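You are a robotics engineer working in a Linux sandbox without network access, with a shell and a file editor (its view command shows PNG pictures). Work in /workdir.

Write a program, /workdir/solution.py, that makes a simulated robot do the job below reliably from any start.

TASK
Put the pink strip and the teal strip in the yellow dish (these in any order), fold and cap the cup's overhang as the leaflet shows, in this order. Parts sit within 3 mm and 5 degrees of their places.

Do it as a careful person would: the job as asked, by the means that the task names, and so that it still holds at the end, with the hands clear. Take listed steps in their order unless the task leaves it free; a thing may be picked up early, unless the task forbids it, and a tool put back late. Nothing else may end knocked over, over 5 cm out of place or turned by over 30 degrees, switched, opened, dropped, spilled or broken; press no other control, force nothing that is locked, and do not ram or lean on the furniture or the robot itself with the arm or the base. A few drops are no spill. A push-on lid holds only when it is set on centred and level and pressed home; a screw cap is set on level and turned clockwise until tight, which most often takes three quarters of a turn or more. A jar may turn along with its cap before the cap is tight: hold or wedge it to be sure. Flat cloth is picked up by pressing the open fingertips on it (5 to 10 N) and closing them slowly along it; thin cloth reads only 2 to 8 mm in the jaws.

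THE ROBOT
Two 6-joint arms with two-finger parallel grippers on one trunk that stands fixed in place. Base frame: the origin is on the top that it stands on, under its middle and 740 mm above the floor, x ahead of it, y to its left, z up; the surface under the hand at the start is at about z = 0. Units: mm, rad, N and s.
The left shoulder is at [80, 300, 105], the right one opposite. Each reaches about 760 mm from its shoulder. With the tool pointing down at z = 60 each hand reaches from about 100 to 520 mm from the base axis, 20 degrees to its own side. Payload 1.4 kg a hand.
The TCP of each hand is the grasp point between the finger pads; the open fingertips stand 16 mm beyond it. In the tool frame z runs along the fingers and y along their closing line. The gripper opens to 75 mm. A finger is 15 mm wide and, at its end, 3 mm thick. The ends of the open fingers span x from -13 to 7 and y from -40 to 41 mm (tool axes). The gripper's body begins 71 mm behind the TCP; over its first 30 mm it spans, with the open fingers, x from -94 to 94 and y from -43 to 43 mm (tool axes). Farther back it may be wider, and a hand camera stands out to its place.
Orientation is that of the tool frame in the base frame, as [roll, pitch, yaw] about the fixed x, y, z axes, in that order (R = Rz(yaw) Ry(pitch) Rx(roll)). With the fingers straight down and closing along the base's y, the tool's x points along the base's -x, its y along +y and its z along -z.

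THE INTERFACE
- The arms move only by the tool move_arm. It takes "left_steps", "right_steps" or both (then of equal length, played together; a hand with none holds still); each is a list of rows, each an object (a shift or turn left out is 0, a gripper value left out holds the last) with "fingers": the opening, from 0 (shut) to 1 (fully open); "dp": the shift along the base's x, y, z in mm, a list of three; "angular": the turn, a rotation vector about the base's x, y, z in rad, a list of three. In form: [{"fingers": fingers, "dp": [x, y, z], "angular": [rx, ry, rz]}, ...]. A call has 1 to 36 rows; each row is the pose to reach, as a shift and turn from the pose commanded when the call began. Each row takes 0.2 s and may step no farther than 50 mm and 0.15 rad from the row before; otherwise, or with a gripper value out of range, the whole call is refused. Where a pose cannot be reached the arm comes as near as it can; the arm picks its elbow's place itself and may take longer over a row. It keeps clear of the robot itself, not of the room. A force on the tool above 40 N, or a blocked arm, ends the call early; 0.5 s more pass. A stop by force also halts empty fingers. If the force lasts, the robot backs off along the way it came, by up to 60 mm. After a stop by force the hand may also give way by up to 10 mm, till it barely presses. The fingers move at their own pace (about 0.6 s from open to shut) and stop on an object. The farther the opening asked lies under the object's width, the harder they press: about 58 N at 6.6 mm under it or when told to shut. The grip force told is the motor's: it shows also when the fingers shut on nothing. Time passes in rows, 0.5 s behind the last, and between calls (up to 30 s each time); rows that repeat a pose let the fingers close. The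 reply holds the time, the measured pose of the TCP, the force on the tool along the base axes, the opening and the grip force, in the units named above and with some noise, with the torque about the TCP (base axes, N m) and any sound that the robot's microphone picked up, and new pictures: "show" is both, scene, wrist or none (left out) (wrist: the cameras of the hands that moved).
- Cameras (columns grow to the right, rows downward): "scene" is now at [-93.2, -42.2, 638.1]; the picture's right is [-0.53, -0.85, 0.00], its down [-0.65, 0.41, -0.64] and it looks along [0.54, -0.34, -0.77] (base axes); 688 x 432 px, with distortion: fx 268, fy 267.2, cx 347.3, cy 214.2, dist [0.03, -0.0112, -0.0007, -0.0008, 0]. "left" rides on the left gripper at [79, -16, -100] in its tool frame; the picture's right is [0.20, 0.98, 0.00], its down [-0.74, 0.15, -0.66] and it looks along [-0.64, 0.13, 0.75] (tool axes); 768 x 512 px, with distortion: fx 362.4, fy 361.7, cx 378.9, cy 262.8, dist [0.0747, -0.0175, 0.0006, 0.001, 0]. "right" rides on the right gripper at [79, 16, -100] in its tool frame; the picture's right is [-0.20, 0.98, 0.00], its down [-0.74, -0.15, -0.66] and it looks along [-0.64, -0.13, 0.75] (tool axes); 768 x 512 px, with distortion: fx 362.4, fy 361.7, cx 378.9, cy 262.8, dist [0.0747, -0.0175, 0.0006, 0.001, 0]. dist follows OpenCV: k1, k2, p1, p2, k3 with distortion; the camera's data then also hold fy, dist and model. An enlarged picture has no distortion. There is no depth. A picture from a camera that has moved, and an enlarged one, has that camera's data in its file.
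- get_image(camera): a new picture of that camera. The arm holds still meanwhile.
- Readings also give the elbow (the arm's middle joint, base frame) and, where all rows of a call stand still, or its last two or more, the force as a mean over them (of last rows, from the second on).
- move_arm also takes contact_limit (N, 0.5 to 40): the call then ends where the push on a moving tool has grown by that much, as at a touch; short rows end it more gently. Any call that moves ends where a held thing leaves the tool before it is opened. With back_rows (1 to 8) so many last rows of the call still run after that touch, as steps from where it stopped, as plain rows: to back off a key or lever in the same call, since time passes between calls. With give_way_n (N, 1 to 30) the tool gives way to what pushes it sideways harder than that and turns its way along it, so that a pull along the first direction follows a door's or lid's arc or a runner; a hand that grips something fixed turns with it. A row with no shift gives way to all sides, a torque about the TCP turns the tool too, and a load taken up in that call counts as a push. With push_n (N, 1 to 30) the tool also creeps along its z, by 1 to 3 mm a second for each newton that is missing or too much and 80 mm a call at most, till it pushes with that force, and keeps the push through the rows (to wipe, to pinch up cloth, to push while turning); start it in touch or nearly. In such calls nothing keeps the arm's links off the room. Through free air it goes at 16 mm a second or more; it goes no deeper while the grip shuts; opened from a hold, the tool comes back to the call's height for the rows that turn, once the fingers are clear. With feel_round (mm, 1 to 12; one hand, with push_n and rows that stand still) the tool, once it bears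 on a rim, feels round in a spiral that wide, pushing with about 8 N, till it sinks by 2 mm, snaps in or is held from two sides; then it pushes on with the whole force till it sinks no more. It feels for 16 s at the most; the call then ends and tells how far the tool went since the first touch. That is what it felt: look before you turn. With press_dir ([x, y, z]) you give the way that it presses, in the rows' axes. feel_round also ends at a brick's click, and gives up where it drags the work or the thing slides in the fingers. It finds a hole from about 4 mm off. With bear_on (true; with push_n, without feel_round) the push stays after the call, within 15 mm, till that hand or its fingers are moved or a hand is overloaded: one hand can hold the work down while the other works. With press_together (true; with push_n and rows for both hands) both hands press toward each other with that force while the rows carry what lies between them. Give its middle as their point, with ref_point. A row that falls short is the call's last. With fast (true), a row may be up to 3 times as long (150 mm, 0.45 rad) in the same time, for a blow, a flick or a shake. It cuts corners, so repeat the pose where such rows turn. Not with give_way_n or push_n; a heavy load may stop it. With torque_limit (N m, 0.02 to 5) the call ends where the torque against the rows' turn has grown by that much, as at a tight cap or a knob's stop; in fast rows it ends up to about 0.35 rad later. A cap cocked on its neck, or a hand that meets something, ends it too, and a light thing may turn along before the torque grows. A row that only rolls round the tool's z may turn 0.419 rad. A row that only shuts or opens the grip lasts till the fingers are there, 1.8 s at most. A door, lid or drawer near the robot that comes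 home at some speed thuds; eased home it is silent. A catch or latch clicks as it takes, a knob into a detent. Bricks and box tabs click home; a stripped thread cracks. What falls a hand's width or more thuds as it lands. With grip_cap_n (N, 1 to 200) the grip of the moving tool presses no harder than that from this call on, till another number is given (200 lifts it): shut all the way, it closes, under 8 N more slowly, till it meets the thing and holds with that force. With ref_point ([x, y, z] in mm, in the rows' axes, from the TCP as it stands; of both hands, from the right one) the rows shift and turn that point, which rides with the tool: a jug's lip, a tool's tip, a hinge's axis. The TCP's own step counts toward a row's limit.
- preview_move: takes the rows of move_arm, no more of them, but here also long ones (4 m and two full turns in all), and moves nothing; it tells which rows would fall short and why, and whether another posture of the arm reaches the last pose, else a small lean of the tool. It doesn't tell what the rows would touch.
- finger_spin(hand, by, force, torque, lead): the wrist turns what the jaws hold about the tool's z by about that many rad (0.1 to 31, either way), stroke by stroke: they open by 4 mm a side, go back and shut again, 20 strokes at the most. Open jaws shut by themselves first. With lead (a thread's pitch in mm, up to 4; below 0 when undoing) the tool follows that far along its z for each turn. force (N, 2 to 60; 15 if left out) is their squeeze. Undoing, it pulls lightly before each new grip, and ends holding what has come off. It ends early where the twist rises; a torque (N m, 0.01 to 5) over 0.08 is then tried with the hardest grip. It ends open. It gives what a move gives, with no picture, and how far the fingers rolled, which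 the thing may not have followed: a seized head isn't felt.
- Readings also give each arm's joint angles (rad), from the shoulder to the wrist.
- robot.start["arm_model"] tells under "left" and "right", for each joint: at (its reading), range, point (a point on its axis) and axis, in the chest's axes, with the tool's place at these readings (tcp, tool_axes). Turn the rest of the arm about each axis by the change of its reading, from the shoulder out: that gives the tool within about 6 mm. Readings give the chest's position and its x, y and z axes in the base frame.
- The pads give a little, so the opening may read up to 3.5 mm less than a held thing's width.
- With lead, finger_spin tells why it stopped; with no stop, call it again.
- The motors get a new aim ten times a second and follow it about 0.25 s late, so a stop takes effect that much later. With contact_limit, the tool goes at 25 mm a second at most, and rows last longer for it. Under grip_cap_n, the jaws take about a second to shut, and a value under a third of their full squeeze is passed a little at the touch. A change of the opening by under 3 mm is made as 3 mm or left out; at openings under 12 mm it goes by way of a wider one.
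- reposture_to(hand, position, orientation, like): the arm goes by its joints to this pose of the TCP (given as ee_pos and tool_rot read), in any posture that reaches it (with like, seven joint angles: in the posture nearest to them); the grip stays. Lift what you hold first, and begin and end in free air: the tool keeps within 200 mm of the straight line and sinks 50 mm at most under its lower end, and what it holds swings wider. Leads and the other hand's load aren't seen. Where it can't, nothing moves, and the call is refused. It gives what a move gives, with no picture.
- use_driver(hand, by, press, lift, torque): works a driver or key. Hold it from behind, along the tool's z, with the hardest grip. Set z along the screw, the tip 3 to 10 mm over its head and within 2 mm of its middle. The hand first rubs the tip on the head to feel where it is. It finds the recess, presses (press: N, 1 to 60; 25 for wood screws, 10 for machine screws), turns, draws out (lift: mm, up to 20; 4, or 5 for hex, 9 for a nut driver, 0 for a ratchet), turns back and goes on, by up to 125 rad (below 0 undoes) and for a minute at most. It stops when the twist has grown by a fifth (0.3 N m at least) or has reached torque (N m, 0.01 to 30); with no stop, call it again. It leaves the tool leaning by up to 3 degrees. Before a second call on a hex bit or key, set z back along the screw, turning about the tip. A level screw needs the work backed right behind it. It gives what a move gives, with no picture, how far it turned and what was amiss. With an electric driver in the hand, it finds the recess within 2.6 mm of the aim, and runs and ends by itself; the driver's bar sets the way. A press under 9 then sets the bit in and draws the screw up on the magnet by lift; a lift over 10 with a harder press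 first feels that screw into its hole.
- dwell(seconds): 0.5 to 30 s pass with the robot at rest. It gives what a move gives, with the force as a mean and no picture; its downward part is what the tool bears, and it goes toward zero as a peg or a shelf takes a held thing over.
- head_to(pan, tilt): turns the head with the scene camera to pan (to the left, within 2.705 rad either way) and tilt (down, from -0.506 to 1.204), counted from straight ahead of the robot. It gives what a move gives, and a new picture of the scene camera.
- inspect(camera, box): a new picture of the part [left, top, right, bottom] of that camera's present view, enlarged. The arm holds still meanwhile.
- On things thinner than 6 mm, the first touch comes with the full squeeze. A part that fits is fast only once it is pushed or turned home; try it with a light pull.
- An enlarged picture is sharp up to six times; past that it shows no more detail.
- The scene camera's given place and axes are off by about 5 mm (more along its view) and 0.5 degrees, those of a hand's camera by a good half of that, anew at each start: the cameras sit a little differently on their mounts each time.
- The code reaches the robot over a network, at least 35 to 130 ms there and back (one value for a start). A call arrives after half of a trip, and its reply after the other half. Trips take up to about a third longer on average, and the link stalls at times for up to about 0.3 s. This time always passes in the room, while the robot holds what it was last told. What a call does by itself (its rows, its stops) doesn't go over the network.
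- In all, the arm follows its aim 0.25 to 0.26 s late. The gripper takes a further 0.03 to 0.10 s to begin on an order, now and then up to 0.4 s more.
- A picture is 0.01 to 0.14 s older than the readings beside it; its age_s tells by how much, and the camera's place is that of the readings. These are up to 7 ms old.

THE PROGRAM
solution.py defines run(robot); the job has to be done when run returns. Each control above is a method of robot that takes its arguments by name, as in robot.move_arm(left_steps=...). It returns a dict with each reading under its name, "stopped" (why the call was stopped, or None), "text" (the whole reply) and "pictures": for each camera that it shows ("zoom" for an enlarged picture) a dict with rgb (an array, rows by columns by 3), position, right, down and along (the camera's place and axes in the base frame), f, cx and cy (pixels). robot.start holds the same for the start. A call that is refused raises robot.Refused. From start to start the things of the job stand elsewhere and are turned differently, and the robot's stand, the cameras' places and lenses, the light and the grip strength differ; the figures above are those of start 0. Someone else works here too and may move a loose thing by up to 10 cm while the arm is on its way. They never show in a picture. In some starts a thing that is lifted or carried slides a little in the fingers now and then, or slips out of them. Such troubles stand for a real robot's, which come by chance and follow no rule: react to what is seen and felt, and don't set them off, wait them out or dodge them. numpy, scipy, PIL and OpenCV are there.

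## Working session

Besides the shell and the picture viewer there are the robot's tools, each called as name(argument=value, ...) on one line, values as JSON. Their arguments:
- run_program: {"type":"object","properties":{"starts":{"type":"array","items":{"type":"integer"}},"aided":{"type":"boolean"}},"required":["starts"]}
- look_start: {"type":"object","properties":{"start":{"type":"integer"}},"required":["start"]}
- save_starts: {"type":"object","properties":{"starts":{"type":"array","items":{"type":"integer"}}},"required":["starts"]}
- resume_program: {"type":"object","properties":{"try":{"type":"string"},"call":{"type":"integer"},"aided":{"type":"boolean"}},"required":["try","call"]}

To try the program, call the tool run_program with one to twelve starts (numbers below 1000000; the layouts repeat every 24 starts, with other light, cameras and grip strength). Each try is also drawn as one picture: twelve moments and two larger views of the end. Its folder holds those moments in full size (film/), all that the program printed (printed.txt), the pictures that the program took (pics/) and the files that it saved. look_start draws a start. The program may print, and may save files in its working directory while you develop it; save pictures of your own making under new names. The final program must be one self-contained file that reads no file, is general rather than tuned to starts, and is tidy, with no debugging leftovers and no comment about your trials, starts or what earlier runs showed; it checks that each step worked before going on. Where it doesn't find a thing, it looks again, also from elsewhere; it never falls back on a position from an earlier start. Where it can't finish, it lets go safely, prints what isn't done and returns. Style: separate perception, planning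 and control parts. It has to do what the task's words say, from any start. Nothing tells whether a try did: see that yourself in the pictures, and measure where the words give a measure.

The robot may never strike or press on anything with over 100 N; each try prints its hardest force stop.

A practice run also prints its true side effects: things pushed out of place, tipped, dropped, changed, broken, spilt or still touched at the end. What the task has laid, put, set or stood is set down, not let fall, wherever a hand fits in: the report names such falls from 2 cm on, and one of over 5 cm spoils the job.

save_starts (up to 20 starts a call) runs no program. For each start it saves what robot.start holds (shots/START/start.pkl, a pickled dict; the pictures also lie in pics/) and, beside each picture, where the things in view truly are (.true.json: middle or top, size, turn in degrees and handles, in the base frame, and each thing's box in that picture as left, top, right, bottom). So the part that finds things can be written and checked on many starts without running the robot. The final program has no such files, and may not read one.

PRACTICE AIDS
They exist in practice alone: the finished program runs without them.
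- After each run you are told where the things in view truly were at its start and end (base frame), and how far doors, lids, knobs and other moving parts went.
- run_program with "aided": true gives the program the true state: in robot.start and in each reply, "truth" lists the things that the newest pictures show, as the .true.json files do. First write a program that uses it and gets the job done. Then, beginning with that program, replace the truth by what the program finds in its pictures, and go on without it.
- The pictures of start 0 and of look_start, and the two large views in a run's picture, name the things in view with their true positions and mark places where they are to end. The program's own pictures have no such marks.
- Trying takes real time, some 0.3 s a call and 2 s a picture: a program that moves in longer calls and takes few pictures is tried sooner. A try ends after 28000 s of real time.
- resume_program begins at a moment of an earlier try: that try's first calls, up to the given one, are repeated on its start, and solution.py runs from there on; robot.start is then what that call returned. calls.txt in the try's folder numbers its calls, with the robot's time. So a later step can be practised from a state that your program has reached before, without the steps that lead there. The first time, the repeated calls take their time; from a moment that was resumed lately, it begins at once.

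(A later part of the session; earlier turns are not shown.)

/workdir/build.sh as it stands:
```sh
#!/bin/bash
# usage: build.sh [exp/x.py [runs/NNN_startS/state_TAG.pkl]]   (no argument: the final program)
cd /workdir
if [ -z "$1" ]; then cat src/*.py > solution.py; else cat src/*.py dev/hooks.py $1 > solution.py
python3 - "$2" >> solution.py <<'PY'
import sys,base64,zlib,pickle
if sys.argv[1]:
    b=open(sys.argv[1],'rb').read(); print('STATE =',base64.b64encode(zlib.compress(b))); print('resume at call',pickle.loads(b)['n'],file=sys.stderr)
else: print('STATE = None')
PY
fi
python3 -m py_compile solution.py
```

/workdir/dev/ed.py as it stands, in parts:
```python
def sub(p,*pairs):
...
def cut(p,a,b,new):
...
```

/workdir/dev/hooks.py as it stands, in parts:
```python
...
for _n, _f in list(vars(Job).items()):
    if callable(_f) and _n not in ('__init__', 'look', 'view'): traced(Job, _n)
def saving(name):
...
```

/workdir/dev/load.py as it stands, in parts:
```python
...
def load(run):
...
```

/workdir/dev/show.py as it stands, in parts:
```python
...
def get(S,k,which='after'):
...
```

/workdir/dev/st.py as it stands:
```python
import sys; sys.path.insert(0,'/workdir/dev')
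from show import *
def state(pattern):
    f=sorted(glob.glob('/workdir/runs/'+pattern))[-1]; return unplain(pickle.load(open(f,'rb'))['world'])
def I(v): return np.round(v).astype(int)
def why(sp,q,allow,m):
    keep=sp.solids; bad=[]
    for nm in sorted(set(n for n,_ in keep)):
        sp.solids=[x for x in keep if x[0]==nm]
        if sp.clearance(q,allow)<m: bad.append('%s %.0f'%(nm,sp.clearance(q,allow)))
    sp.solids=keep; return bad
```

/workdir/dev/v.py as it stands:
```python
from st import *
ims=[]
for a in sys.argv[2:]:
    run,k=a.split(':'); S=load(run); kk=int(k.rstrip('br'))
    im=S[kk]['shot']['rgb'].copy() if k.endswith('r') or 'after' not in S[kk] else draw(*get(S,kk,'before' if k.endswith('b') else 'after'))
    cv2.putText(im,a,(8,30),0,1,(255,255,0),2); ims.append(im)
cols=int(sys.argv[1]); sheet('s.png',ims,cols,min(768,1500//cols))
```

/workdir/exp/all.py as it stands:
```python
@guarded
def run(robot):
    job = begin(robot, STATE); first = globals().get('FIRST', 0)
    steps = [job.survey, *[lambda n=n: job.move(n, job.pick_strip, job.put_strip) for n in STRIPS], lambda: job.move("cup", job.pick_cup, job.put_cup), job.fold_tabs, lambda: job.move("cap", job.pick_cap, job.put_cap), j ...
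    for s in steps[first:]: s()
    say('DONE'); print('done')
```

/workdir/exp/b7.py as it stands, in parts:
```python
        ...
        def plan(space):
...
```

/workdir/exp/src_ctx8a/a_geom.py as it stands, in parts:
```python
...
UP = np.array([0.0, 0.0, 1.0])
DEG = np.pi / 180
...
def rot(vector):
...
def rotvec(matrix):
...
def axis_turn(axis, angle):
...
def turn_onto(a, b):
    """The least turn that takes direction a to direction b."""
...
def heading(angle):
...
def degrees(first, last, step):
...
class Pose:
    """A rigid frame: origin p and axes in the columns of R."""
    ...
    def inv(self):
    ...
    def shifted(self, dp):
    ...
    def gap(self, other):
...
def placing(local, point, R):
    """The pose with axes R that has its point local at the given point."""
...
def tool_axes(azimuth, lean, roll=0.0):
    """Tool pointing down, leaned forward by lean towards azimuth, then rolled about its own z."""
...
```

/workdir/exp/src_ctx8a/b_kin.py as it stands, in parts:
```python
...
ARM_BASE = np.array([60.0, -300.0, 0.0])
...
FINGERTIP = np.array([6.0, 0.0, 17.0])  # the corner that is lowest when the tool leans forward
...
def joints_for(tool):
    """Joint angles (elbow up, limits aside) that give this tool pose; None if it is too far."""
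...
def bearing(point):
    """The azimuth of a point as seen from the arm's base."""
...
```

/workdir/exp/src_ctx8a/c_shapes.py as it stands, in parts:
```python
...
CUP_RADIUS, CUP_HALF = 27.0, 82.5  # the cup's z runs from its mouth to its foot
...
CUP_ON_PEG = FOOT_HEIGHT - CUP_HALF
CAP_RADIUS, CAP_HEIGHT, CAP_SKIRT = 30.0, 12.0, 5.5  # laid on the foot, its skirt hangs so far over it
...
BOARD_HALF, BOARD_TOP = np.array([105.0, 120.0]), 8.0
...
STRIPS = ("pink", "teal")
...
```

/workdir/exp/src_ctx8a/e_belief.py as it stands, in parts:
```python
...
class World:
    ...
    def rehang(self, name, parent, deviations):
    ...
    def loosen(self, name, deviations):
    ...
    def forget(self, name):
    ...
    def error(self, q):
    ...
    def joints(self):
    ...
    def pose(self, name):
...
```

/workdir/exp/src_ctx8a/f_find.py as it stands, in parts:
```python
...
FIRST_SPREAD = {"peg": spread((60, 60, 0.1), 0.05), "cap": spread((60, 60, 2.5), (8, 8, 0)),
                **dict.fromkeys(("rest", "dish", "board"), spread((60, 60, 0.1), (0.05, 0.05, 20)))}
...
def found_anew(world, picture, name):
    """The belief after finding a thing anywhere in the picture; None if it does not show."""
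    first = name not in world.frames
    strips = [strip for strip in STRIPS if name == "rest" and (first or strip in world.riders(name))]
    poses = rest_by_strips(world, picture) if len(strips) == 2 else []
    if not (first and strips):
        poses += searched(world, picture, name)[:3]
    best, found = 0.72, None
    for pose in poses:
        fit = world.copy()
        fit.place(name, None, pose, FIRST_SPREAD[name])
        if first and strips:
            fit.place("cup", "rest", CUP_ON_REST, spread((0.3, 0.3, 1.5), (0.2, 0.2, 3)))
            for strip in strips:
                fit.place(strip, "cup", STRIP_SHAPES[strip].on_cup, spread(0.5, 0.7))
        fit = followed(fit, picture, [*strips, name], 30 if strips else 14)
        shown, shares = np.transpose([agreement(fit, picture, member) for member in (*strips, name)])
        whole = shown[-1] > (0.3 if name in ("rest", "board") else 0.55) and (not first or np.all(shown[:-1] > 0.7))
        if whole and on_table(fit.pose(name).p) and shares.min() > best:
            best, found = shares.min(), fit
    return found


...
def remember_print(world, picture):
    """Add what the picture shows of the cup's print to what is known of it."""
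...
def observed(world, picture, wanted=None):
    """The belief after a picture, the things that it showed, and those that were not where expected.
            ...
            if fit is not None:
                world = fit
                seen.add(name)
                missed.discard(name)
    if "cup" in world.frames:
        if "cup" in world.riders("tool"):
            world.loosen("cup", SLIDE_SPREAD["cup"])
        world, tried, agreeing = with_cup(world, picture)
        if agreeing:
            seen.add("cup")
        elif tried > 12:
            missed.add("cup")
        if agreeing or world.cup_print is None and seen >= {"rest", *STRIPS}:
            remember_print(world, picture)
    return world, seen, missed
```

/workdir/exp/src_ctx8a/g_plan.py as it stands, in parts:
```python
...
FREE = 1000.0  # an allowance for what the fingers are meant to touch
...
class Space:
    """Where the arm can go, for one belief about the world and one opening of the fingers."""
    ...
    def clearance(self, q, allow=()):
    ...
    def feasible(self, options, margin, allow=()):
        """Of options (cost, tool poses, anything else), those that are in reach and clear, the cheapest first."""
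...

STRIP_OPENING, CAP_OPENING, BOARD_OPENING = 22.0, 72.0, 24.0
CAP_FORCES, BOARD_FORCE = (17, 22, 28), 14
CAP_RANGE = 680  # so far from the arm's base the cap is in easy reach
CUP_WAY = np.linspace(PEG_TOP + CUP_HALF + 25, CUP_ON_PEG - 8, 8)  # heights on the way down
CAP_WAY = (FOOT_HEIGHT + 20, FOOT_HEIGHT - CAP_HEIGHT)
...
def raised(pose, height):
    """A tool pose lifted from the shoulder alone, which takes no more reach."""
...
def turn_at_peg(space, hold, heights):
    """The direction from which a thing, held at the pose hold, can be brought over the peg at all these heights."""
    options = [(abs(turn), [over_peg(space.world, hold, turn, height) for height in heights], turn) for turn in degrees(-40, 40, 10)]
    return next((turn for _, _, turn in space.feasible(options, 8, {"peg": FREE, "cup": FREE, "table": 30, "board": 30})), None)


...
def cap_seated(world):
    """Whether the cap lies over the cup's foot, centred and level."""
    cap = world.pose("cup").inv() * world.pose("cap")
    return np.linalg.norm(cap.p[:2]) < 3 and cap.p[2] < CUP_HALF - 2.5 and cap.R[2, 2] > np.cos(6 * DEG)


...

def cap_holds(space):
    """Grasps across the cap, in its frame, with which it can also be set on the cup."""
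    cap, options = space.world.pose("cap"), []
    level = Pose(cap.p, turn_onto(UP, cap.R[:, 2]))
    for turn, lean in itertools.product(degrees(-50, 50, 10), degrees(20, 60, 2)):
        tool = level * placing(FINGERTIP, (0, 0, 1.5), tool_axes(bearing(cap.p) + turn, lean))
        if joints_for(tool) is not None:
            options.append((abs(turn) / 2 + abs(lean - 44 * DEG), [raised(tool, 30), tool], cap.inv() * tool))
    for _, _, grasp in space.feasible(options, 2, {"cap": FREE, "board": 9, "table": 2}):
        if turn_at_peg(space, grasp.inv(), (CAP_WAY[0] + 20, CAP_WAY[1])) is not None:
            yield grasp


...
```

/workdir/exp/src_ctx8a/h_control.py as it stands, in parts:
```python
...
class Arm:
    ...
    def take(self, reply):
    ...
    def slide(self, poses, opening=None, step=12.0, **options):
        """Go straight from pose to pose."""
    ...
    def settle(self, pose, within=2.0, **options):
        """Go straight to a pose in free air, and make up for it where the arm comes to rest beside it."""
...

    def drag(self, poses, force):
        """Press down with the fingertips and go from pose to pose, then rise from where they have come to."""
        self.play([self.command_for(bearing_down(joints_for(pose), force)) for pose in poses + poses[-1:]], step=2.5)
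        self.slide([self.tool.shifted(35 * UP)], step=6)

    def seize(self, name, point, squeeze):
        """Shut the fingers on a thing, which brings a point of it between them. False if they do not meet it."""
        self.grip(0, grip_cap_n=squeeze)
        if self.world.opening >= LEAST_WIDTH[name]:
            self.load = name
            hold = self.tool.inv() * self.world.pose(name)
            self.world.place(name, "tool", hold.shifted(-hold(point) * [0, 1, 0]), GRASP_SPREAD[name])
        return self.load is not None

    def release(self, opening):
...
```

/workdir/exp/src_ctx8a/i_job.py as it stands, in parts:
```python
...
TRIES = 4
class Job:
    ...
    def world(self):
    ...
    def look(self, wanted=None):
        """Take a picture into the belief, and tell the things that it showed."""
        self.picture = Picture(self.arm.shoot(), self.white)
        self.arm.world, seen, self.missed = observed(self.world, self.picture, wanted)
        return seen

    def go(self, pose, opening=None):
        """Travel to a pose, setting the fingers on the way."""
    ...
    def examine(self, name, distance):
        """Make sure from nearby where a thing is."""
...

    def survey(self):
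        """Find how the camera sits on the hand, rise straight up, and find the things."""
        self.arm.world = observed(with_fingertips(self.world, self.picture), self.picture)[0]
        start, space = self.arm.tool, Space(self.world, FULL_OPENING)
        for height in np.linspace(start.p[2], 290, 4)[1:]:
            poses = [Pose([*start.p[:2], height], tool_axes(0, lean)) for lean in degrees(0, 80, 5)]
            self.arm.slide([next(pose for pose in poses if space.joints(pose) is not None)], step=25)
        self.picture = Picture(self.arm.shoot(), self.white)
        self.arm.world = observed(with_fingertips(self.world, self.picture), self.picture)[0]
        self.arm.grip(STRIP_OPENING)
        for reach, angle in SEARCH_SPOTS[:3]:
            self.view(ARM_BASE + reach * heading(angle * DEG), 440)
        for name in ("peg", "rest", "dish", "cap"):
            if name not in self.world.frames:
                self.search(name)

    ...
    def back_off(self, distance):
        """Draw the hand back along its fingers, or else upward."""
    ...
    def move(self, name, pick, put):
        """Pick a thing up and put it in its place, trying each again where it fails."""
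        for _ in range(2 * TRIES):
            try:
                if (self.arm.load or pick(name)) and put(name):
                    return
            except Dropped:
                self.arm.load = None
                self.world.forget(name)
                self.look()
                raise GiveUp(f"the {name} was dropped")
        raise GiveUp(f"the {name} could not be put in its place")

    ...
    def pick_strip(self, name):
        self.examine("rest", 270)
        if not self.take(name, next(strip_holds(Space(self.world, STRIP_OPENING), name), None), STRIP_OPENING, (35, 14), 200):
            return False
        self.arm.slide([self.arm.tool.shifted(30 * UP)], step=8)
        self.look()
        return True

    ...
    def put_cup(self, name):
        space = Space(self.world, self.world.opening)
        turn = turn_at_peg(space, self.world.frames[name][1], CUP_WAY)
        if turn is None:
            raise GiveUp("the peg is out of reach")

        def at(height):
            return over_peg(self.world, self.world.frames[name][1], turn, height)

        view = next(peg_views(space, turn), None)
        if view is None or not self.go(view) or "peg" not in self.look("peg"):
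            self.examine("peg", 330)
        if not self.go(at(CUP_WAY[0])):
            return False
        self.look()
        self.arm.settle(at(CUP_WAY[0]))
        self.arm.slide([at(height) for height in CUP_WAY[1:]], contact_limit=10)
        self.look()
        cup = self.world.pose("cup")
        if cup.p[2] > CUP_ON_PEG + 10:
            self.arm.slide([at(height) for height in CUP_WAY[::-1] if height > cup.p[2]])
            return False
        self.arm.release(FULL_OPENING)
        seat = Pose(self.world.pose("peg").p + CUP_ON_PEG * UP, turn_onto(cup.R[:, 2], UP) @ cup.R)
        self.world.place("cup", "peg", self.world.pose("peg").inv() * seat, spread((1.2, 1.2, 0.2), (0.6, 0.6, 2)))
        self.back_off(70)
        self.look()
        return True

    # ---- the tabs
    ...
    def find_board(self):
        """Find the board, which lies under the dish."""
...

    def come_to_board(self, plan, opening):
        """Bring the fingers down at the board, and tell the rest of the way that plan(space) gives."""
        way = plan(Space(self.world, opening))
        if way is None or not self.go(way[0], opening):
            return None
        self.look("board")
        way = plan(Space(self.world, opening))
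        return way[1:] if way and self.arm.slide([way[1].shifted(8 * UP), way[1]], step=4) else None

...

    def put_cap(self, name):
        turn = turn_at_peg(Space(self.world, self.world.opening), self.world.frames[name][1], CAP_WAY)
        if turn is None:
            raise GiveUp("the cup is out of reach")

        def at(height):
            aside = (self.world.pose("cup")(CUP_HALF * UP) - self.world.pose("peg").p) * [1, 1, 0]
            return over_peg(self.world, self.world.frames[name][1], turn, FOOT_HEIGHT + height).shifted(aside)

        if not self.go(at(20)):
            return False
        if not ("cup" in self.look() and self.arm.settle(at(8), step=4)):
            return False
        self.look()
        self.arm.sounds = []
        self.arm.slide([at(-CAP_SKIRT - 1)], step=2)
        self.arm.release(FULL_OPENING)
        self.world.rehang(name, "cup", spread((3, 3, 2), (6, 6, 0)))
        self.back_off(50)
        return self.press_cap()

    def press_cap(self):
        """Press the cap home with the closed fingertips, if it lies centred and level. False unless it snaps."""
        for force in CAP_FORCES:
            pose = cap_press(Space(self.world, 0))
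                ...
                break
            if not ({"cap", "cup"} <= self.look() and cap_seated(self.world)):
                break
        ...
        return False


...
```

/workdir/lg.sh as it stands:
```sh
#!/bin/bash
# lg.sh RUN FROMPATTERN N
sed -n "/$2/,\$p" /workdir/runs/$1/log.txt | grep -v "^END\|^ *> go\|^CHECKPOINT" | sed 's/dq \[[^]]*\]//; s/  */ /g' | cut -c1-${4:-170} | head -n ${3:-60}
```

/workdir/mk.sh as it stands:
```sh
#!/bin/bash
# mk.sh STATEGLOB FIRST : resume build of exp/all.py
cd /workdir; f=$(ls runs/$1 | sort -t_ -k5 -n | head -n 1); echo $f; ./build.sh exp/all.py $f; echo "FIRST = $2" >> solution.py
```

View /workdir/view/s.png

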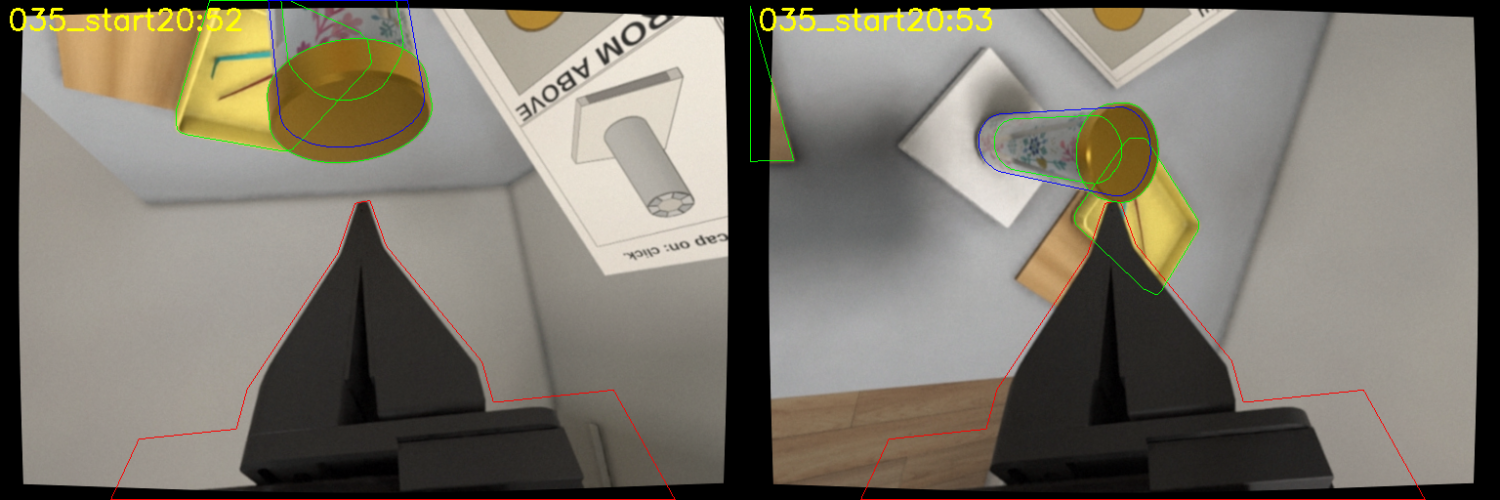

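```bash
cd /workdir; export PYTHONPATH=$PYTHONPATH:dev; cat dev/ed.py; cat > exp/e1.py <<'E'
from ed import *
sub('src/f_find.py',
 ("np.all(shown[:-1] > 0.7))", "np.all(shown[:-1] > 0.5))"),
 ("""        if agreeing:
            seen.add("cup")
        elif tried > 12:
            missed.add("cup")
        if agreeing or world.cup_print is None and seen >= {"rest", *STRIPS}:
            remember_print(world, picture)
""", """        if agreeing:
            seen.add("cup")
            remember_print(world, picture)
        elif tried > 12:
            missed.add("cup")
"""))
sub('src/g_plan.py',
 ("STRIP_OPENING, CAP_OPENING, BOARD_OPENING = 22.0, 72.0, 24.0\nCAP_FORCES, BOARD_FORCE = (17, 22, 28), 14\nCAP_RANGE = 680  # so far from the arm's base the cap is in easy reach\n",
  "STRIP_OPENING, CAP_OPENING, BOARD_OPENING = 22.0, 72.0, 44.0\nCAP_FORCES = (17, 22, 28)\nCAP_RANGE = 690  # farther from the arm's base, the cap has to be drawn nearer\n"),
 ("CUP_ON_PEG - 8, 8)", "CUP_ON_PEG - 20, 9)"),
 ('{"peg": FREE, "cup": FREE, "table": 30, "board": 30}', '{**dict.fromkeys(("peg", "cup", "cap"), FREE), "table": 40, "board": 40}'),
 ("return np.linalg.norm(cap.p[:2]) < 3 and cap.p[2] < CUP_HALF - 2.5 and cap.R[2, 2] > np.cos(6 * DEG)",
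  "return np.linalg.norm(cap.p[:2]) < 5 and abs(cap.p[2] - CUP_HALF + CAP_SKIRT) < 4.5 and cap.R[2, 2] > np.cos(7 * DEG)"))
s=open('src/g_plan.py').read()
s=s[:s.index('def cap_holds')]+'''def cap_grasps(space, shorts):
    """Grasps across the cap, in its frame, with the fingertips one of these distances short of its middle."""
    cap, options = space.world.pose("cap"), []
    level = Pose(cap.p, turn_onto(UP, cap.R[:, 2]))
    for turn, lean, short in itertools.product(degrees(-50, 50, 10), degrees(30, 60, 1), shorts):
        ahead = bearing(cap.p) + turn
        tool = level * placing(FINGERTIP, 1.5 * UP - short * heading(ahead), tool_axes(ahead, lean))
        if joints_for(tool) is not None:
            options.append((abs(turn) / 2 + abs(lean - 44 * DEG) + short / 12, [raised(tool, 30), tool], cap.inv() * tool))
    return (grasp for _, _, grasp in space.feasible(options, 2, {"cap": FREE, "board": 9, "table": 2}))


def cap_holds(space):
    """Grasps of the cap with which it can also be set on the cup."""
    return (grasp for grasp in cap_grasps(space, (0, 4)) if turn_at_peg(space, grasp.inv(), (CAP_WAY[0] + 20, CAP_WAY[1])) is not None)


def cap_pull(space):
    """Where the tool draws a pinched cap, so that it comes nearer and has room round it."""
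    tool = space.world.pose("tool")
    options = [(abs(turn), [tool.shifted(2 * UP - 40 * heading(bearing(tool.p) + turn))]) for turn in degrees(-40, 40, 10)]
    clear = (pose for margin in (12, 7, 2) for _, (pose,) in space.feasible(options, margin, {"board": FREE, "table": FREE}))
    return next(clear, tool)


def board_way(space, local, points, tilt):
    """Tool poses, roughly along the board's length, that lead a place on the fingers through points of the board."""
    board, options = space.world.pose("board"), []
    for turn, lean in itertools.product(degrees(-30, 20, 5), degrees(30, 52, 2)):
        axes = board.R @ axis_turn(0, tilt) @ tool_axes(turn, lean)
        poses = [placing(local, board(point), axes) for point in points]
        options.append((2 * abs(turn + 5 * DEG) + abs(lean - 44 * DEG), [poses[0].shifted(30 * UP), *poses]))
    return next((poses for _, poses in space.feasible(options, 3, {"board": FREE, "table": 3})), None)


def board_pull(space, distance):
    """The way on which the right finger's pad bears on the board's right edge and takes it back and aside."""
    points = np.array([-45, -BOARD_HALF[1], 3.5]) + [[0, -7, 0], [0, 0, 0], [-distance, 0.7 * distance, 0]]
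    return board_way(space, FINGERTIP - [0, BOARD_OPENING / 2, 0], points, 8 / BOARD_OPENING)


def board_push(space, home):
    """The way on which the closed fingertips push the board by its near edge back to the pose home."""
    spot = np.array([-BOARD_HALF[0], -80, 2.5])
    return board_way(space, FINGERTIP, [spot - [14, 0, 0], spot, space.world.pose("board").inv()(home(spot))], 0)
'''
open('src/g_plan.py','w').write(s)
cut('src/h_control.py','    def drag(self','    def seize(','')
sub('src/i_job.py',
 ("self.arm.world, seen, self.missed = observed(self.world, self.picture, wanted)\n        return seen",
  "self.arm.world, self.seen, self.missed = observed(self.world, self.picture, wanted)\n        return self.seen"),
 ("    def survey(self):", '''    def learn_print(self):
        """With the cup's pose known, learn its print afresh, unless the last picture bore it out."""
        if "cup" not in self.seen:
            self.world.cup_print = None
            remember_print(self.world, self.picture)

    def survey(self):'''),
 ('''        self.examine("rest", 270)
        if not self.take''','''        self.examine("rest", 270)
        self.learn_print()
        if not self.take'''),
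 ('''        self.examine("rest", 270)
        away''','''        self.examine("rest", 270)
        self.learn_print()
        away'''),
 ("if cup.p[2] > CUP_ON_PEG + 10:","if cup.p[2] > CUP_ON_PEG + 25:"),
 ('''        self.back_off(70)
        self.look()
''','''        self.back_off(70)
        self.look()
        self.learn_print()
'''),
 ("for _ in range(2 * TRIES):","for _ in range(3 * TRIES):"),
 ('''            if not ({"cap", "cup"} <= self.look() and cap_seated(self.world)):''','''            if not ("cap" in self.look() and cap_seated(self.world) or "snap" in self.arm.sounds):'''))
cut('src/i_job.py','    def come_to_board','    def put_cap','''    def shove_board(self, plan, opening):
        """Move the board with the fingers, on the way that plan(space) gives."""
        way = plan(Space(self.world, opening))
        if way and self.go(way[0], opening):
            self.look("board")
            way = plan(Space(self.world, opening))
            if way and self.arm.settle(way[1].shifted(10 * UP), step=4):
                self.arm.slide(way[1:], step=2.5)
                self.arm.slide([self.arm.tool.shifted(35 * UP)], step=6)
                self.world.loosen("dish", FIRST_SPREAD["dish"] / 3)
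        self.world.forget("board")

    def draw_board(self, distance):
        """Draw the board nearer, and with it the cap."""
        self.find_board()
        self.board_home = self.board_home or self.world.pose("board")
        self.shove_board(lambda space: board_pull(space, distance), BOARD_OPENING)
        self.world.loosen("cap", FIRST_SPREAD["cap"] / 3)

    def return_board(self):
        """Push the board back to where it was."""
        for _ in range(TRIES if self.board_home else 0):
            self.find_board()
            if self.world.pose("board").gap(self.board_home)[0] < 35:
                return
            self.shove_board(lambda space: board_push(space, self.board_home), 0)

    # ---- the cap

    def draw_cap(self):
        """Bring the cap into reach: by a light pinch on its near half, or else with the board that it lies on."""
        pinch = next(cap_grasps(Space(self.world, CAP_OPENING), (8, 12, 16, 20)), None)
        excess = np.linalg.norm(self.world.pose("cap").p - ARM_BASE) - CAP_RANGE
        if pinch is None and excess > 0:
            self.draw_board(np.clip(excess, 20, 60))
        elif self.take("cap", pinch, CAP_OPENING, (40, 18), 6):
            self.arm.slide([cap_pull(Space(self.world, self.world.opening))], step=5)
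            self.arm.release(CAP_OPENING)
            self.world.rehang("cap", None, FIRST_SPREAD["cap"] * [0.1, 0.1, 1, 1, 1, 1])
            self.back_off(40)

    def pick_cap(self, name):
        self.examine(name, 240)
        grasp = next(cap_holds(Space(self.world, CAP_OPENING)), None)
        if grasp is None:
            self.draw_cap()
        if not self.take(name, grasp, CAP_OPENING, (40, 18), 25):
            return False
        self.arm.slide([raised(self.arm.tool, 40)], step=8)
        self.look()
        return True

''')
E
python3 exp/e1.py; sed -i "s/if callable(_f) and _n not in ('__init__', 'look', 'view')/if callable(_f) and _n not in ('__init__', 'look', 'view', 'learn_print')/" dev/hooks.py; ./build.sh exp/all.py; ls runs | tail -n 30 | tr '\n' ' '; ls runs/035_start{3,8,9,13,17,20}/state_pick_cap* | awk -F/ '{print $2,$3}' | sort -k1,1 -k2,2V | awk '!s[$1]++'
```

```text
def sub(p,*pairs):
    p='/workdir/'+p; s=open(p).read()
    for a,b in pairs:
        assert s.count(a)>=1,(p,a); s=s.replace(a,b)
    open(p,'w').write(s)
def cut(p,a,b,new):
    p='/workdir/'+p; s=open(p).read(); i=s.index(a); j=s.index(b,i) if b else len(s); open(p,'w').write(s[:i]+new+s[j:])
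027_start50 027_start51 027_start53 027_start54 027_start58 027_start59 027_start60 027_start62 027_start63 028_start9 029_start9 030_start9 031_start9 032_start9 033_start9 034_start9 035_start12 035_start13 035_start17 035_start20 035_start3 035_start54 035_start58 035_start62 035_start8 035_start9 036_start8 037_start8 038_start8 039_start8 035_start17 state_pick_cap_cap_128.pkl
035_start20 state_pick_cap_cap_105.pkl
035_start3 state_pick_cap_cap_105.pkl
035_start8 state_pick_cap_cap_108.pkl
035_start9 state_pick_cap_cap_104.pklls: cannot access 'runs/035_start13/state_pick_cap*': No such file or directory
```

```bash
cd /workdir; export PYTHONPATH=$PYTHONPATH:dev; cat > exp/t_far.py <<'E'
from st import *
import time
for run in ('035_start3','035_start8','035_start9','035_start17','035_start20'):
    S=load(run); n0=min(int(f.split('_')[-1][:-4]) for f in glob.glob('/workdir/runs/%s/state_pick_cap*'%run))
    ks=[k for k in range(len(S)) if S[k]['n']>n0 and 'after' in S[k]]
    w,_=get(S,ks[0]); t0=time.time(); sp=Space(w,72); cap=w.pose('cap')
    def tell(g):
        if g is None: return None
        t=cap*g; tip=cap.inv()(t(FINGERTIP)); return 'short %.0f lean %.0f'%(np.hypot(*tip[:2]),np.arccos(-t.R[2,2])/DEG)
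    print(run,'radial',I(np.linalg.norm(cap.p-ARM_BASE)),'hold',tell(next(cap_holds(sp),None)),'pinch',tell(next(cap_grasps(sp,(8,12,16,20)),None)),'%.1fs'%(time.time()-t0))
    for k in ks[1:3]:
        w,_=get(S,k)
        if 'board' in w.frames:
            t0=time.time(); way=board_pull(Space(w,44),55); B=w.pose('board')
            print('   board',I(B.p),I(rotvec(B.R)[2]/DEG),'cap local',I(B.inv()(cap.p)),way and ('lean %.0f toe %.0f'%(np.arccos(-way[1].R[2,2])/DEG,np.arctan2(*(B.R.T@way[1].R[:,2])[[1,0]])/DEG)),'%.1fs'%(time.time()-t0)); break
E
python3 exp/t_far.py
```

```text
035_start3 radial 704 hold None pinch short 16 lean 53 0.6s
   board [ 744 -185    0] -23 cap local [ 57 -84   6] lean 39 toe 3 0.1s
035_start8 radial 742 hold None pinch None 0.2s
   board [ 767 -176    0] -2 cap local [ 36 -80   7] lean 46 toe 5 0.1s
035_start9 radial 751 hold None pinch None 0.1s
   board [ 745 -175    0] -5 cap local [  76 -110    7] lean 44 toe 6 0.1s
035_start17 radial 716 hold None pinch None 0.3s
035_start20 radial 755 hold None pinch None 0.2s
   board [ 776 -190    0] -12 cap local [ 54 -74   7] lean 46 toe 5 0.1s
```

```bash
cd /workdir; export PYTHONPATH=$PYTHONPATH:dev; cat > exp/t_far2.py <<'E'
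from st import *
for run in ('035_start17','035_start3','035_start8'):
    S=load(run); n0=min(int(f.split('_')[-1][:-4]) for f in glob.glob('/workdir/runs/%s/state_pick_cap*'%run))
    k=[k for k in range(len(S)) if S[k]['n']>n0 and 'after' in S[k]][0]
    w,_=get(S,k); sp=Space(w,72); cap=w.pose('cap'); print(run,k,I(cap.p),I(100*cap.R[:,2]),S[k]['truth']['gold foot cap']['centre'],'err',(w.error(w.motors)/DEG).round(1))
    level = Pose(cap.p, turn_onto(UP, cap.R[:, 2]))
    for roll in (0,-4,4,-8,8):
      for h in (1.5,4):
        best=None
        for short in range(0,60,2):
            ok=[]
            for turn,lean in itertools.product(degrees(-20,20,5),degrees(44,70,.5)):
                ahead=bearing(cap.p)+turn
                R=rot(roll*DEG*heading(ahead))@tool_axes(ahead,lean)
                tool=level*placing(FINGERTIP,(h+30*abs(roll)*DEG)*UP-short*heading(ahead),R); q=sp.joints(tool)
                if q is not None and sp.clearance(q,{"cap": FREE, "board": 9, "table": 2})>2: ok.append((I(turn/DEG),round(lean/DEG,1),I(np.arccos(-tool.R[2,2])/DEG))); break
            if ok: print('  roll',roll,'h',h,'short',short,ok[0]); break
E
python3 exp/t_far2.py; python3 dev/v.py 2 035_start17:$(python3 -c "
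import sys; sys.path.insert(0,'dev')
from st import *
S=load('035_start17'); print([k for k in range(len(S)) if S[k]['n']>128][0])") 035_start9:42
```

```text
035_start17 51 [ 774 -244    3] [ 9 -9 99] [780.0, -254.0, 13.0] err [ 0.1  0.9 -0.6  2.5 -1.6  1. ]
  roll 0 h 1.5 short 24 (np.int64(-10), np.float64(56.5), np.int64(51))
  roll 0 h 4 short 20 (np.int64(-5), np.float64(57.0), np.int64(52))
  roll -4 h 1.5 short 24 (np.int64(-5), np.float64(56.5), np.int64(51))
  roll -4 h 4 short 20 (np.int64(-5), np.float64(57.5), np.int64(52))
  roll 4 h 1.5 short 18 (np.int64(-10), np.float64(57.5), np.int64(52))
  roll 4 h 4 short 14 (np.int64(-10), np.float64(58.5), np.int64(53))
  roll -8 h 1.5 short 22 (np.int64(0), np.float64(56.5), np.int64(52))
  roll -8 h 4 short 18 (np.int64(0), np.float64(57.5), np.int64(53))
  roll 8 h 1.5 short 12 (np.int64(-15), np.float64(59.0), np.int64(54))
  roll 8 h 4 short 8 (np.int64(-15), np.float64(60.0), np.int64(55))
035_start3 41 [ 764 -285    6] [ -1   0 100] [749.0, -289.0, 14.0] err [ 0.1  0.3 -0.6 -2.3 -1.7 -4.7]
  roll 0 h 1.5 short 6 (np.int64(15), np.float64(53.0), np.int64(54))
  roll 0 h 4 short 6 (np.int64(15), np.float64(53.0), np.int64(54))
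  roll -4 h 1.5 short 4 (np.int64(20), np.float64(53.5), np.int64(54))
  roll -4 h 4 short 0 (np.int64(20), np.float64(54.5), np.int64(55))
  roll 4 h 1.5 short 6 (np.int64(15), np.float64(54.0), np.int64(55))
  roll 4 h 4 short 4 (np.int64(-10), np.float64(52.0), np.int64(53))
  roll -8 h 1.5 short 0 (np.int64(20), np.float64(53.5), np.int64(55))
  roll -8 h 4 short 0 (np.int64(20), np.float64(53.5), np.int64(55))
  roll 8 h 1.5 short 0 (np.int64(-15), np.float64(52.5), np.int64(54))
  roll 8 h 4 short 0 (np.int64(-20), np.float64(53.5), np.int64(54))
035_start8 41 [ 801 -256    7] [  0   0 100] [804.0, -261.0, 14.0] err [ 0.   0.5 -0.5  1.8 -0.5  0.6]
  roll 0 h 1.5 short 44 (np.int64(15), np.float64(54.0), np.int64(54))
  roll 0 h 4 short 44 (np.int64(15), np.float64(54.5), np.int64(55))
  roll -4 h 1.5 short 42 (np.int64(15), np.float64(53.5), np.int64(54))
  roll -4 h 4 short 42 (np.int64(15), np.float64(54.0), np.int64(54))
  roll 4 h 1.5 short 44 (np.int64(-5), np.float64(52.0), np.int64(52))
  roll 4 h 4 short 40 (np.int64(-5), np.float64(53.0), np.int64(53))
  roll -8 h 1.5 short 38 (np.int64(20), np.float64(55.0), np.int64(56))
  roll -8 h 4 short 34 (np.int64(20), np.float64(56.0), np.int64(56))
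  roll 8 h 1.5 short 38 (np.int64(-10), np.float64(53.5), np.int64(54))
  roll 8 h 4 short 34 (np.int64(-10), np.float64(54.5), np.int64(55))
```

View /workdir/view/s.png

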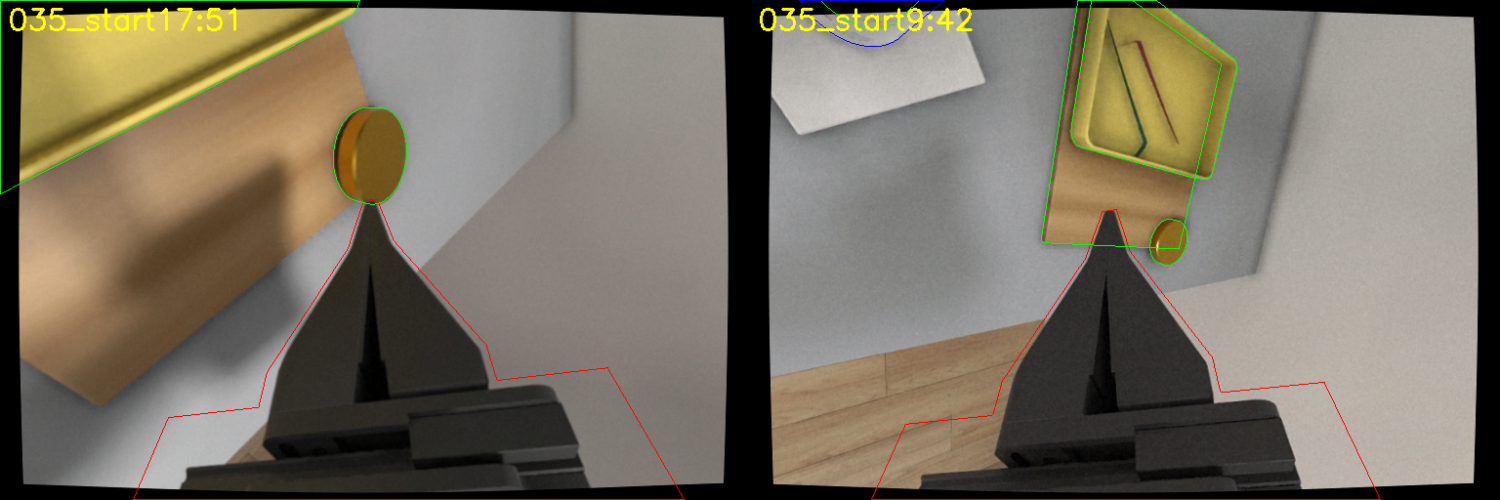

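```bash
cd /workdir; ./mk.sh '035_start3/state_pick_cap_cap_105.pkl' 5
```

```text
runs/035_start3/state_pick_cap_cap_105.pklresume at call 105
```

resume_program(try="035_start3", call=105, aided=true)

```text
start 3: the program ran to its end; ended at 542 s after 127 calls; force stops 0; side effects: none; picture: runs/040_start3/film.png
truly, at the start (base frame, mm): pink strip middle [226.0, -212.0, 84.0], turned -3.0 degrees; dish top [749.0, -147.0, 12.0], turned -23.0 degrees; teal strip middle [232.0, -180.0, 82.0], turned -169.0 degrees; purple cup peg middle [471.0, -140.0, 91.0], turned 114.0 degrees; slim cup middle [223.0, -199.0, 50.0], turned -86.0 degrees; gold foot cap middle [749.0, -289.0, 14.0], turned -146.0 degrees; sixth vinyl tab middle [312.0, -216.0, 60.0], turned to -4.0 degrees (shut 90.0, open 0.0); fifth vinyl tab middle [311.0, -203.0, 73.0], turned to -4.0 degrees (shut 90.0, open 0.0); seventh vinyl tab middle [312.0, -216.0, 41.0], turned to -4.0 degrees (shut 90.0, open 0.0); fourth vinyl tab middle [310.0, -184.0, 73.0], turned to -4.0 degrees (shut 90.0, open 0.0); leaflet middle [391.0, 144.0, 133.0], turned 14.0 degrees; wooden cup rest middle [228.0, -199.0, 23.0], turned 4.0 degrees; small pine board middle [731.0, -189.0, 4.0], turned -23.0 degrees; yellow dish middle [749.0, -147.0, 23.0], turned -23.0 degrees
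truly, at the end (base frame, mm): teal strip middle [759.0, -61.0, 26.0], turned 91.0 degrees; purple cup peg middle [471.0, -140.0, 91.0], turned 114.0 degrees; slim cup middle [472.0, -140.0, 113.0], turned -68.0 degrees; gold foot cap middle [774.0, -216.0, 14.0], turned -158.0 degrees; small pine board middle [746.0, -114.0, 4.0], turned -46.0 degrees; yellow dish middle [778.0, -83.0, 23.0], turned -43.0 degrees; leaflet middle [391.0, 144.0, 133.0], turned 14.0 degrees; sixth vinyl tab middle [471.0, -160.0, 196.0], turned to 90.0 degrees (shut 90.0, open 0.0); fifth vinyl tab middle [457.0, -154.0, 196.0], turned to 90.0 degrees (shut 90.0, open 0.0); third vinyl tab middle [457.0, -125.0, 196.0], turned to 90.0 degrees (shut 90.0, open 0.0); fourth vinyl tab middle [451.0, -139.0, 196.0], turned to 90.0 degrees (shut 90.0, open 0.0)
truly, parts that move: sixth vinyl tab turns from 90 (shut) to 0 (open) degrees: -4 at the start, -4 to 90 on the way, 90 at the end; fifth vinyl tab turns from 90 (shut) to 0 (open) degrees: -4 at the start, -4 to 90 on the way, 90 at the end; seventh vinyl tab turns from 90 (shut) to 0 (open) degrees: -4 at the start, -4 to 90 on the way, 90 at the end; fourth vinyl tab turns from 90 (shut) to 0 (open) degrees: -4 at the start, -4 to 90 on the way, 90 at the end; eighth vinyl tab turns from 90 (shut) to 0 (open) degrees: 90 at the start, 90 to 90 on the way, 90 at the end; first vinyl tab turns from 90 (shut) to 0 (open) degrees: 90 at the start, 90 to 90 on the way, 90 at the end; third vinyl tab turns from 90 (shut) to 0 (open) degrees: 90 at the start, 90 to 90 on the way, 90 at the end
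Not done: the cap could not be put in its place
```

```bash
cd /workdir; ./lg.sh 040_start3 "pick_cap" 75 160
```

```text
 > pick_cap cap
 > examine cap 240
 #106 t254 r31 p [ 678.3 -267.9 92.5] w 0.0/45 F [-4. 1. -0.] off [-1.1 0.3 0.8] 
 pic 0 #107 cap(2.3,0.3)[15. 4. -2.] 
 > draw_cap
 > take cap 72.0 6
 > reach cap 72.0
 #108 t262 r29 p [ 697.5 -295.7 41.1] w 72.2/0 F [-2. 1. 0.] off [-0.9 1.4 1.2] 
 pic 1 #109 dish(2.5,0.7)[13. 8.] cap(2.7,1.0)[14. 5. -1.] 
 #110 t264 r2 p [ 696.7 -296.7 40. ] w 72.2/0 F [-4. 0. -0.] off [-0.8 1. 1.5] 
 pic 2 #111 dish(0.8,0.2)[13. 8.] cap(0.4,0.2)[14. 5. -1.] 
 #112 t266 r5 p [ 714.5 -294.8 27.1] w 72.2/0 F [-5. 0. -1.] off [-0.4 -0.2 1.6] 
 pic 3 #113 cap(2.5,0.2)[14. 5. -1.] 
 #114 t268 r5 p [ 728. -289.1 15.8] w 72.2/0 F [-6. -0. 0.] off [-1.2 -0.4 1.3] 
 pic 4 #115 cap(1.1,0.7)[15. 6. -1.] 
 #116 t275 r4 p [ 728.8 -289.1 15.2] w 0.0/9 F [ 1. 0. -0.] off [-0.4 -0.4 0.7] 
 #117 t276 r4 p [ 729.1 -290. 16.1] w 72.2/0 F [-2. 1. -0.] off [-0.1 -1.3 1.6] 
 > back_off 40
 #118 t278 r5 p [ 697.3 -296.3 35.9] w 72.2/0 F [-3. 0. -1.] off [-0.9 0.1 -3. ] 
 < take False
 > take cap 72.0 25
 < take False
 < pick_cap False
 > pick_cap cap
 > examine cap 240
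 #119 t285 r29 p [ 678.4 -267.8 90.4] w 72.2/0 F [ 4. -1. 0.] off [-0.4 0.2 -1.8] 
 pic 5 #120 cap(19.9,0.3)[15. 6. -1.] 
 > draw_cap
 > draw_board 33.04034531430011
 > find_board
 #121 t290 r12 p [ 530.5 -234.2 206. ] w 72.2/0 F [ 3. -0. 2.] off [ 1.5 -0.3 -0.2] 
 pic 6 #122 dish(2.2,0.5)[14. 8.] cap(1.9,0.5)[15. 6. -1.] board(new)[14. 5.] 
 > shove_board 44.0
 #123 t295 r17 p [ 646.9 -266.3 48.8] w 44.5/0 F [9. 1. 0.] off [-0.8 -0.5 -0.6] 
 pic 7 #124 cap(1.2,0.2)[15. 7. -0.] 
 #125 t298 r7 p [ 647. -264.6 30. ] w 44.5/0 F [3. 0. 1.] off [-0.5 -0. 1.1] 
 #126 t303 r25 p [ 629. -229. 18.4] w 44.5/1 F [ 4. -0. -1.] off [-0.1 -4. -0.2] 
 #127 t305 r7 p [ 629.9 -229.4 52.6] w 44.5/0 F [ 0. -0. -2.] off [ 0.5 -0.6 -0.8] 
 > take cap 72.0 25
 < take False
 < pick_cap False
 > pick_cap cap
 > examine cap 240
 #128 t310 r18 p [ 697.8 -262.6 95.1] w 44.5/0 F [-10. 1. -1.] off [0.3 0. 0.6] 
 pic 8 #129 cap(13.9,0.9)[15. 4. -1.] 
 > draw_cap
 > draw_board 25.509890943261894
 > find_board
 #130 t314 r13 p [ 528.9 -232.9 204. ] w 44.5/0 F [ 0. 0. -2.] off [ 0.8 0.5 -0.9] 
 pic 9 #131 dish(11.9,5.0)[14. 7.] cap(1.4,0.8)[14. 5. -0.] board(new)[14. 5.] 
 > shove_board 44.0
 #132 t319 r17 p [ 642.3 -243.7 51.8] w 44.5/0 F [-5. -1. -0.] off [ 0.2 -0.1 1.2] 
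 pic 10 #133 cap(2.7,0.3)[14. 6. -0.] 
 #134 t321 r7 p [ 640.4 -243. 29.2] w 44.5/0 F [ 2. -0. 1.] off [-0.8 -0.6 0.9] 
 #135 t326 r21 p [ 630.5 -213.4 17.9] w 44.5/0 F [ 4. 0. -0.] off [-0.4 -4. -0.8] 
 #136 t328 r7 p [ 630.8 -213.5 50.9] w 44.5/0 F [ 1. 0. -1.] off [-0.2 -0.3 -1.8] 
 > take cap 72.0 25
 < take False
 < pick_cap False
 > pick_cap cap
 > examine cap 240
 #137 t332 r17 p [ 688.6 -251.2 93. ] w 44.5/0 F [ 5. 0. -0.] off [ 0. 0.4 -0.7] 
 pic 11 #138 cap(9.7,0.5)[14. 3. -0.] 
 > draw_cap
 > take cap 72.0 6
 > reach cap 72.0
 #139 t340 r29 p [ 699.8 -271.2 42.1] w 72.2/0 F [ 1. -2. 0.] off [-0.2 1.2 -0.2] 
 pic 12 #140 dish(87.9,8.0)[96. 26.] cap(2.6,0.3)[15. 4. 0.] 
 #141 t341 r2 p [ 699.3 -271.7 39.8] w 72.2/0 F [0. 0. 1.] off [0.1 1.6 0.8] 
 pic 13 #142 dish(1.6,0.6)[98. 26.] cap(0.6,0.2)[15. 3. 1.] 
 #143 t344 r5 p [ 716.9 -270. 26.7] w 72.2/0 F [-5. -1. -0.] off [ 0.3 -0.1 0.7] 
 pic 14 #144 dish(9.1,4.2)[90. 25.] cap(2.0,0.6)[16. 4. -2.] 
 #145 t346 r5 p [ 731.3 -265.3 15.3] w 72.2/0 F [-7. 1. 1.] off [-0.5 0.4 0.5] 
 pic 15 #146 cap(2.9,0.3)[16. 5. -2.] MISSED {'dish'}
 #147 t347 r2 p [ 731.5 -263.1 15. ] w 72.2/0 F [-4. -0. 0.] off [-0.1 -0. 0.4] 
```

```bash
cd /workdir; export PYTHONPATH=$PYTHONPATH:dev; cat > dev/tr.py <<'E'
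from st import *
S=load(sys.argv[1]); last=None
for k,s in enumerate(S):
    t=s['truth']; o=[(n[:5],t[n]['centre'][:2],t[n].get('yaw')) for n in ('gold foot cap','small pine board') if n in t]
    if o!=last: print(k,'#%d'%s['n'],o,'radial',I(np.linalg.norm(np.array(t['gold foot cap']['centre'][:2])-ARM_BASE[:2])) if 'gold foot cap' in t else '')
    last=o
E
python3 dev/tr.py 040_start3; grep -c "> draw_board" runs/040_start3/log.txt
```

```text
0 #107 [('gold ', [749.0, -289.0], -146.0), ('small', [731.0, -189.0], -23.0)] radial 689
5 #120 [('gold ', [768.0, -284.0], -155.0), ('small', [731.0, -188.0], -23.0)] radial 708
8 #129 [('gold ', [760.0, -271.0], -160.0), ('small', [731.0, -173.0], -28.0)] radial 701
11 #138 [('gold ', [755.0, -261.0], -163.0), ('small', [732.0, -162.0], -31.0)] radial 696
17 #153 [('gold ', [772.0, -257.0], -148.0), ('small', [731.0, -162.0], -31.0)] radial 713
20 #162 [('gold ', [766.0, -243.0], -153.0), ('small', [734.0, -144.0], -36.0)] radial 708
23 #171 [('gold ', [762.0, -229.0], -158.0), ('small', [738.0, -128.0], -41.0)] radial 706
26 #179 [('gold ', [762.0, -215.0], -163.0), ('small', [746.0, -114.0], -46.0)] radial 707
43 #224 [('gold ', [774.0, -216.0], -158.0), ('small', [746.0, -114.0], -46.0)] radial 719
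5
```

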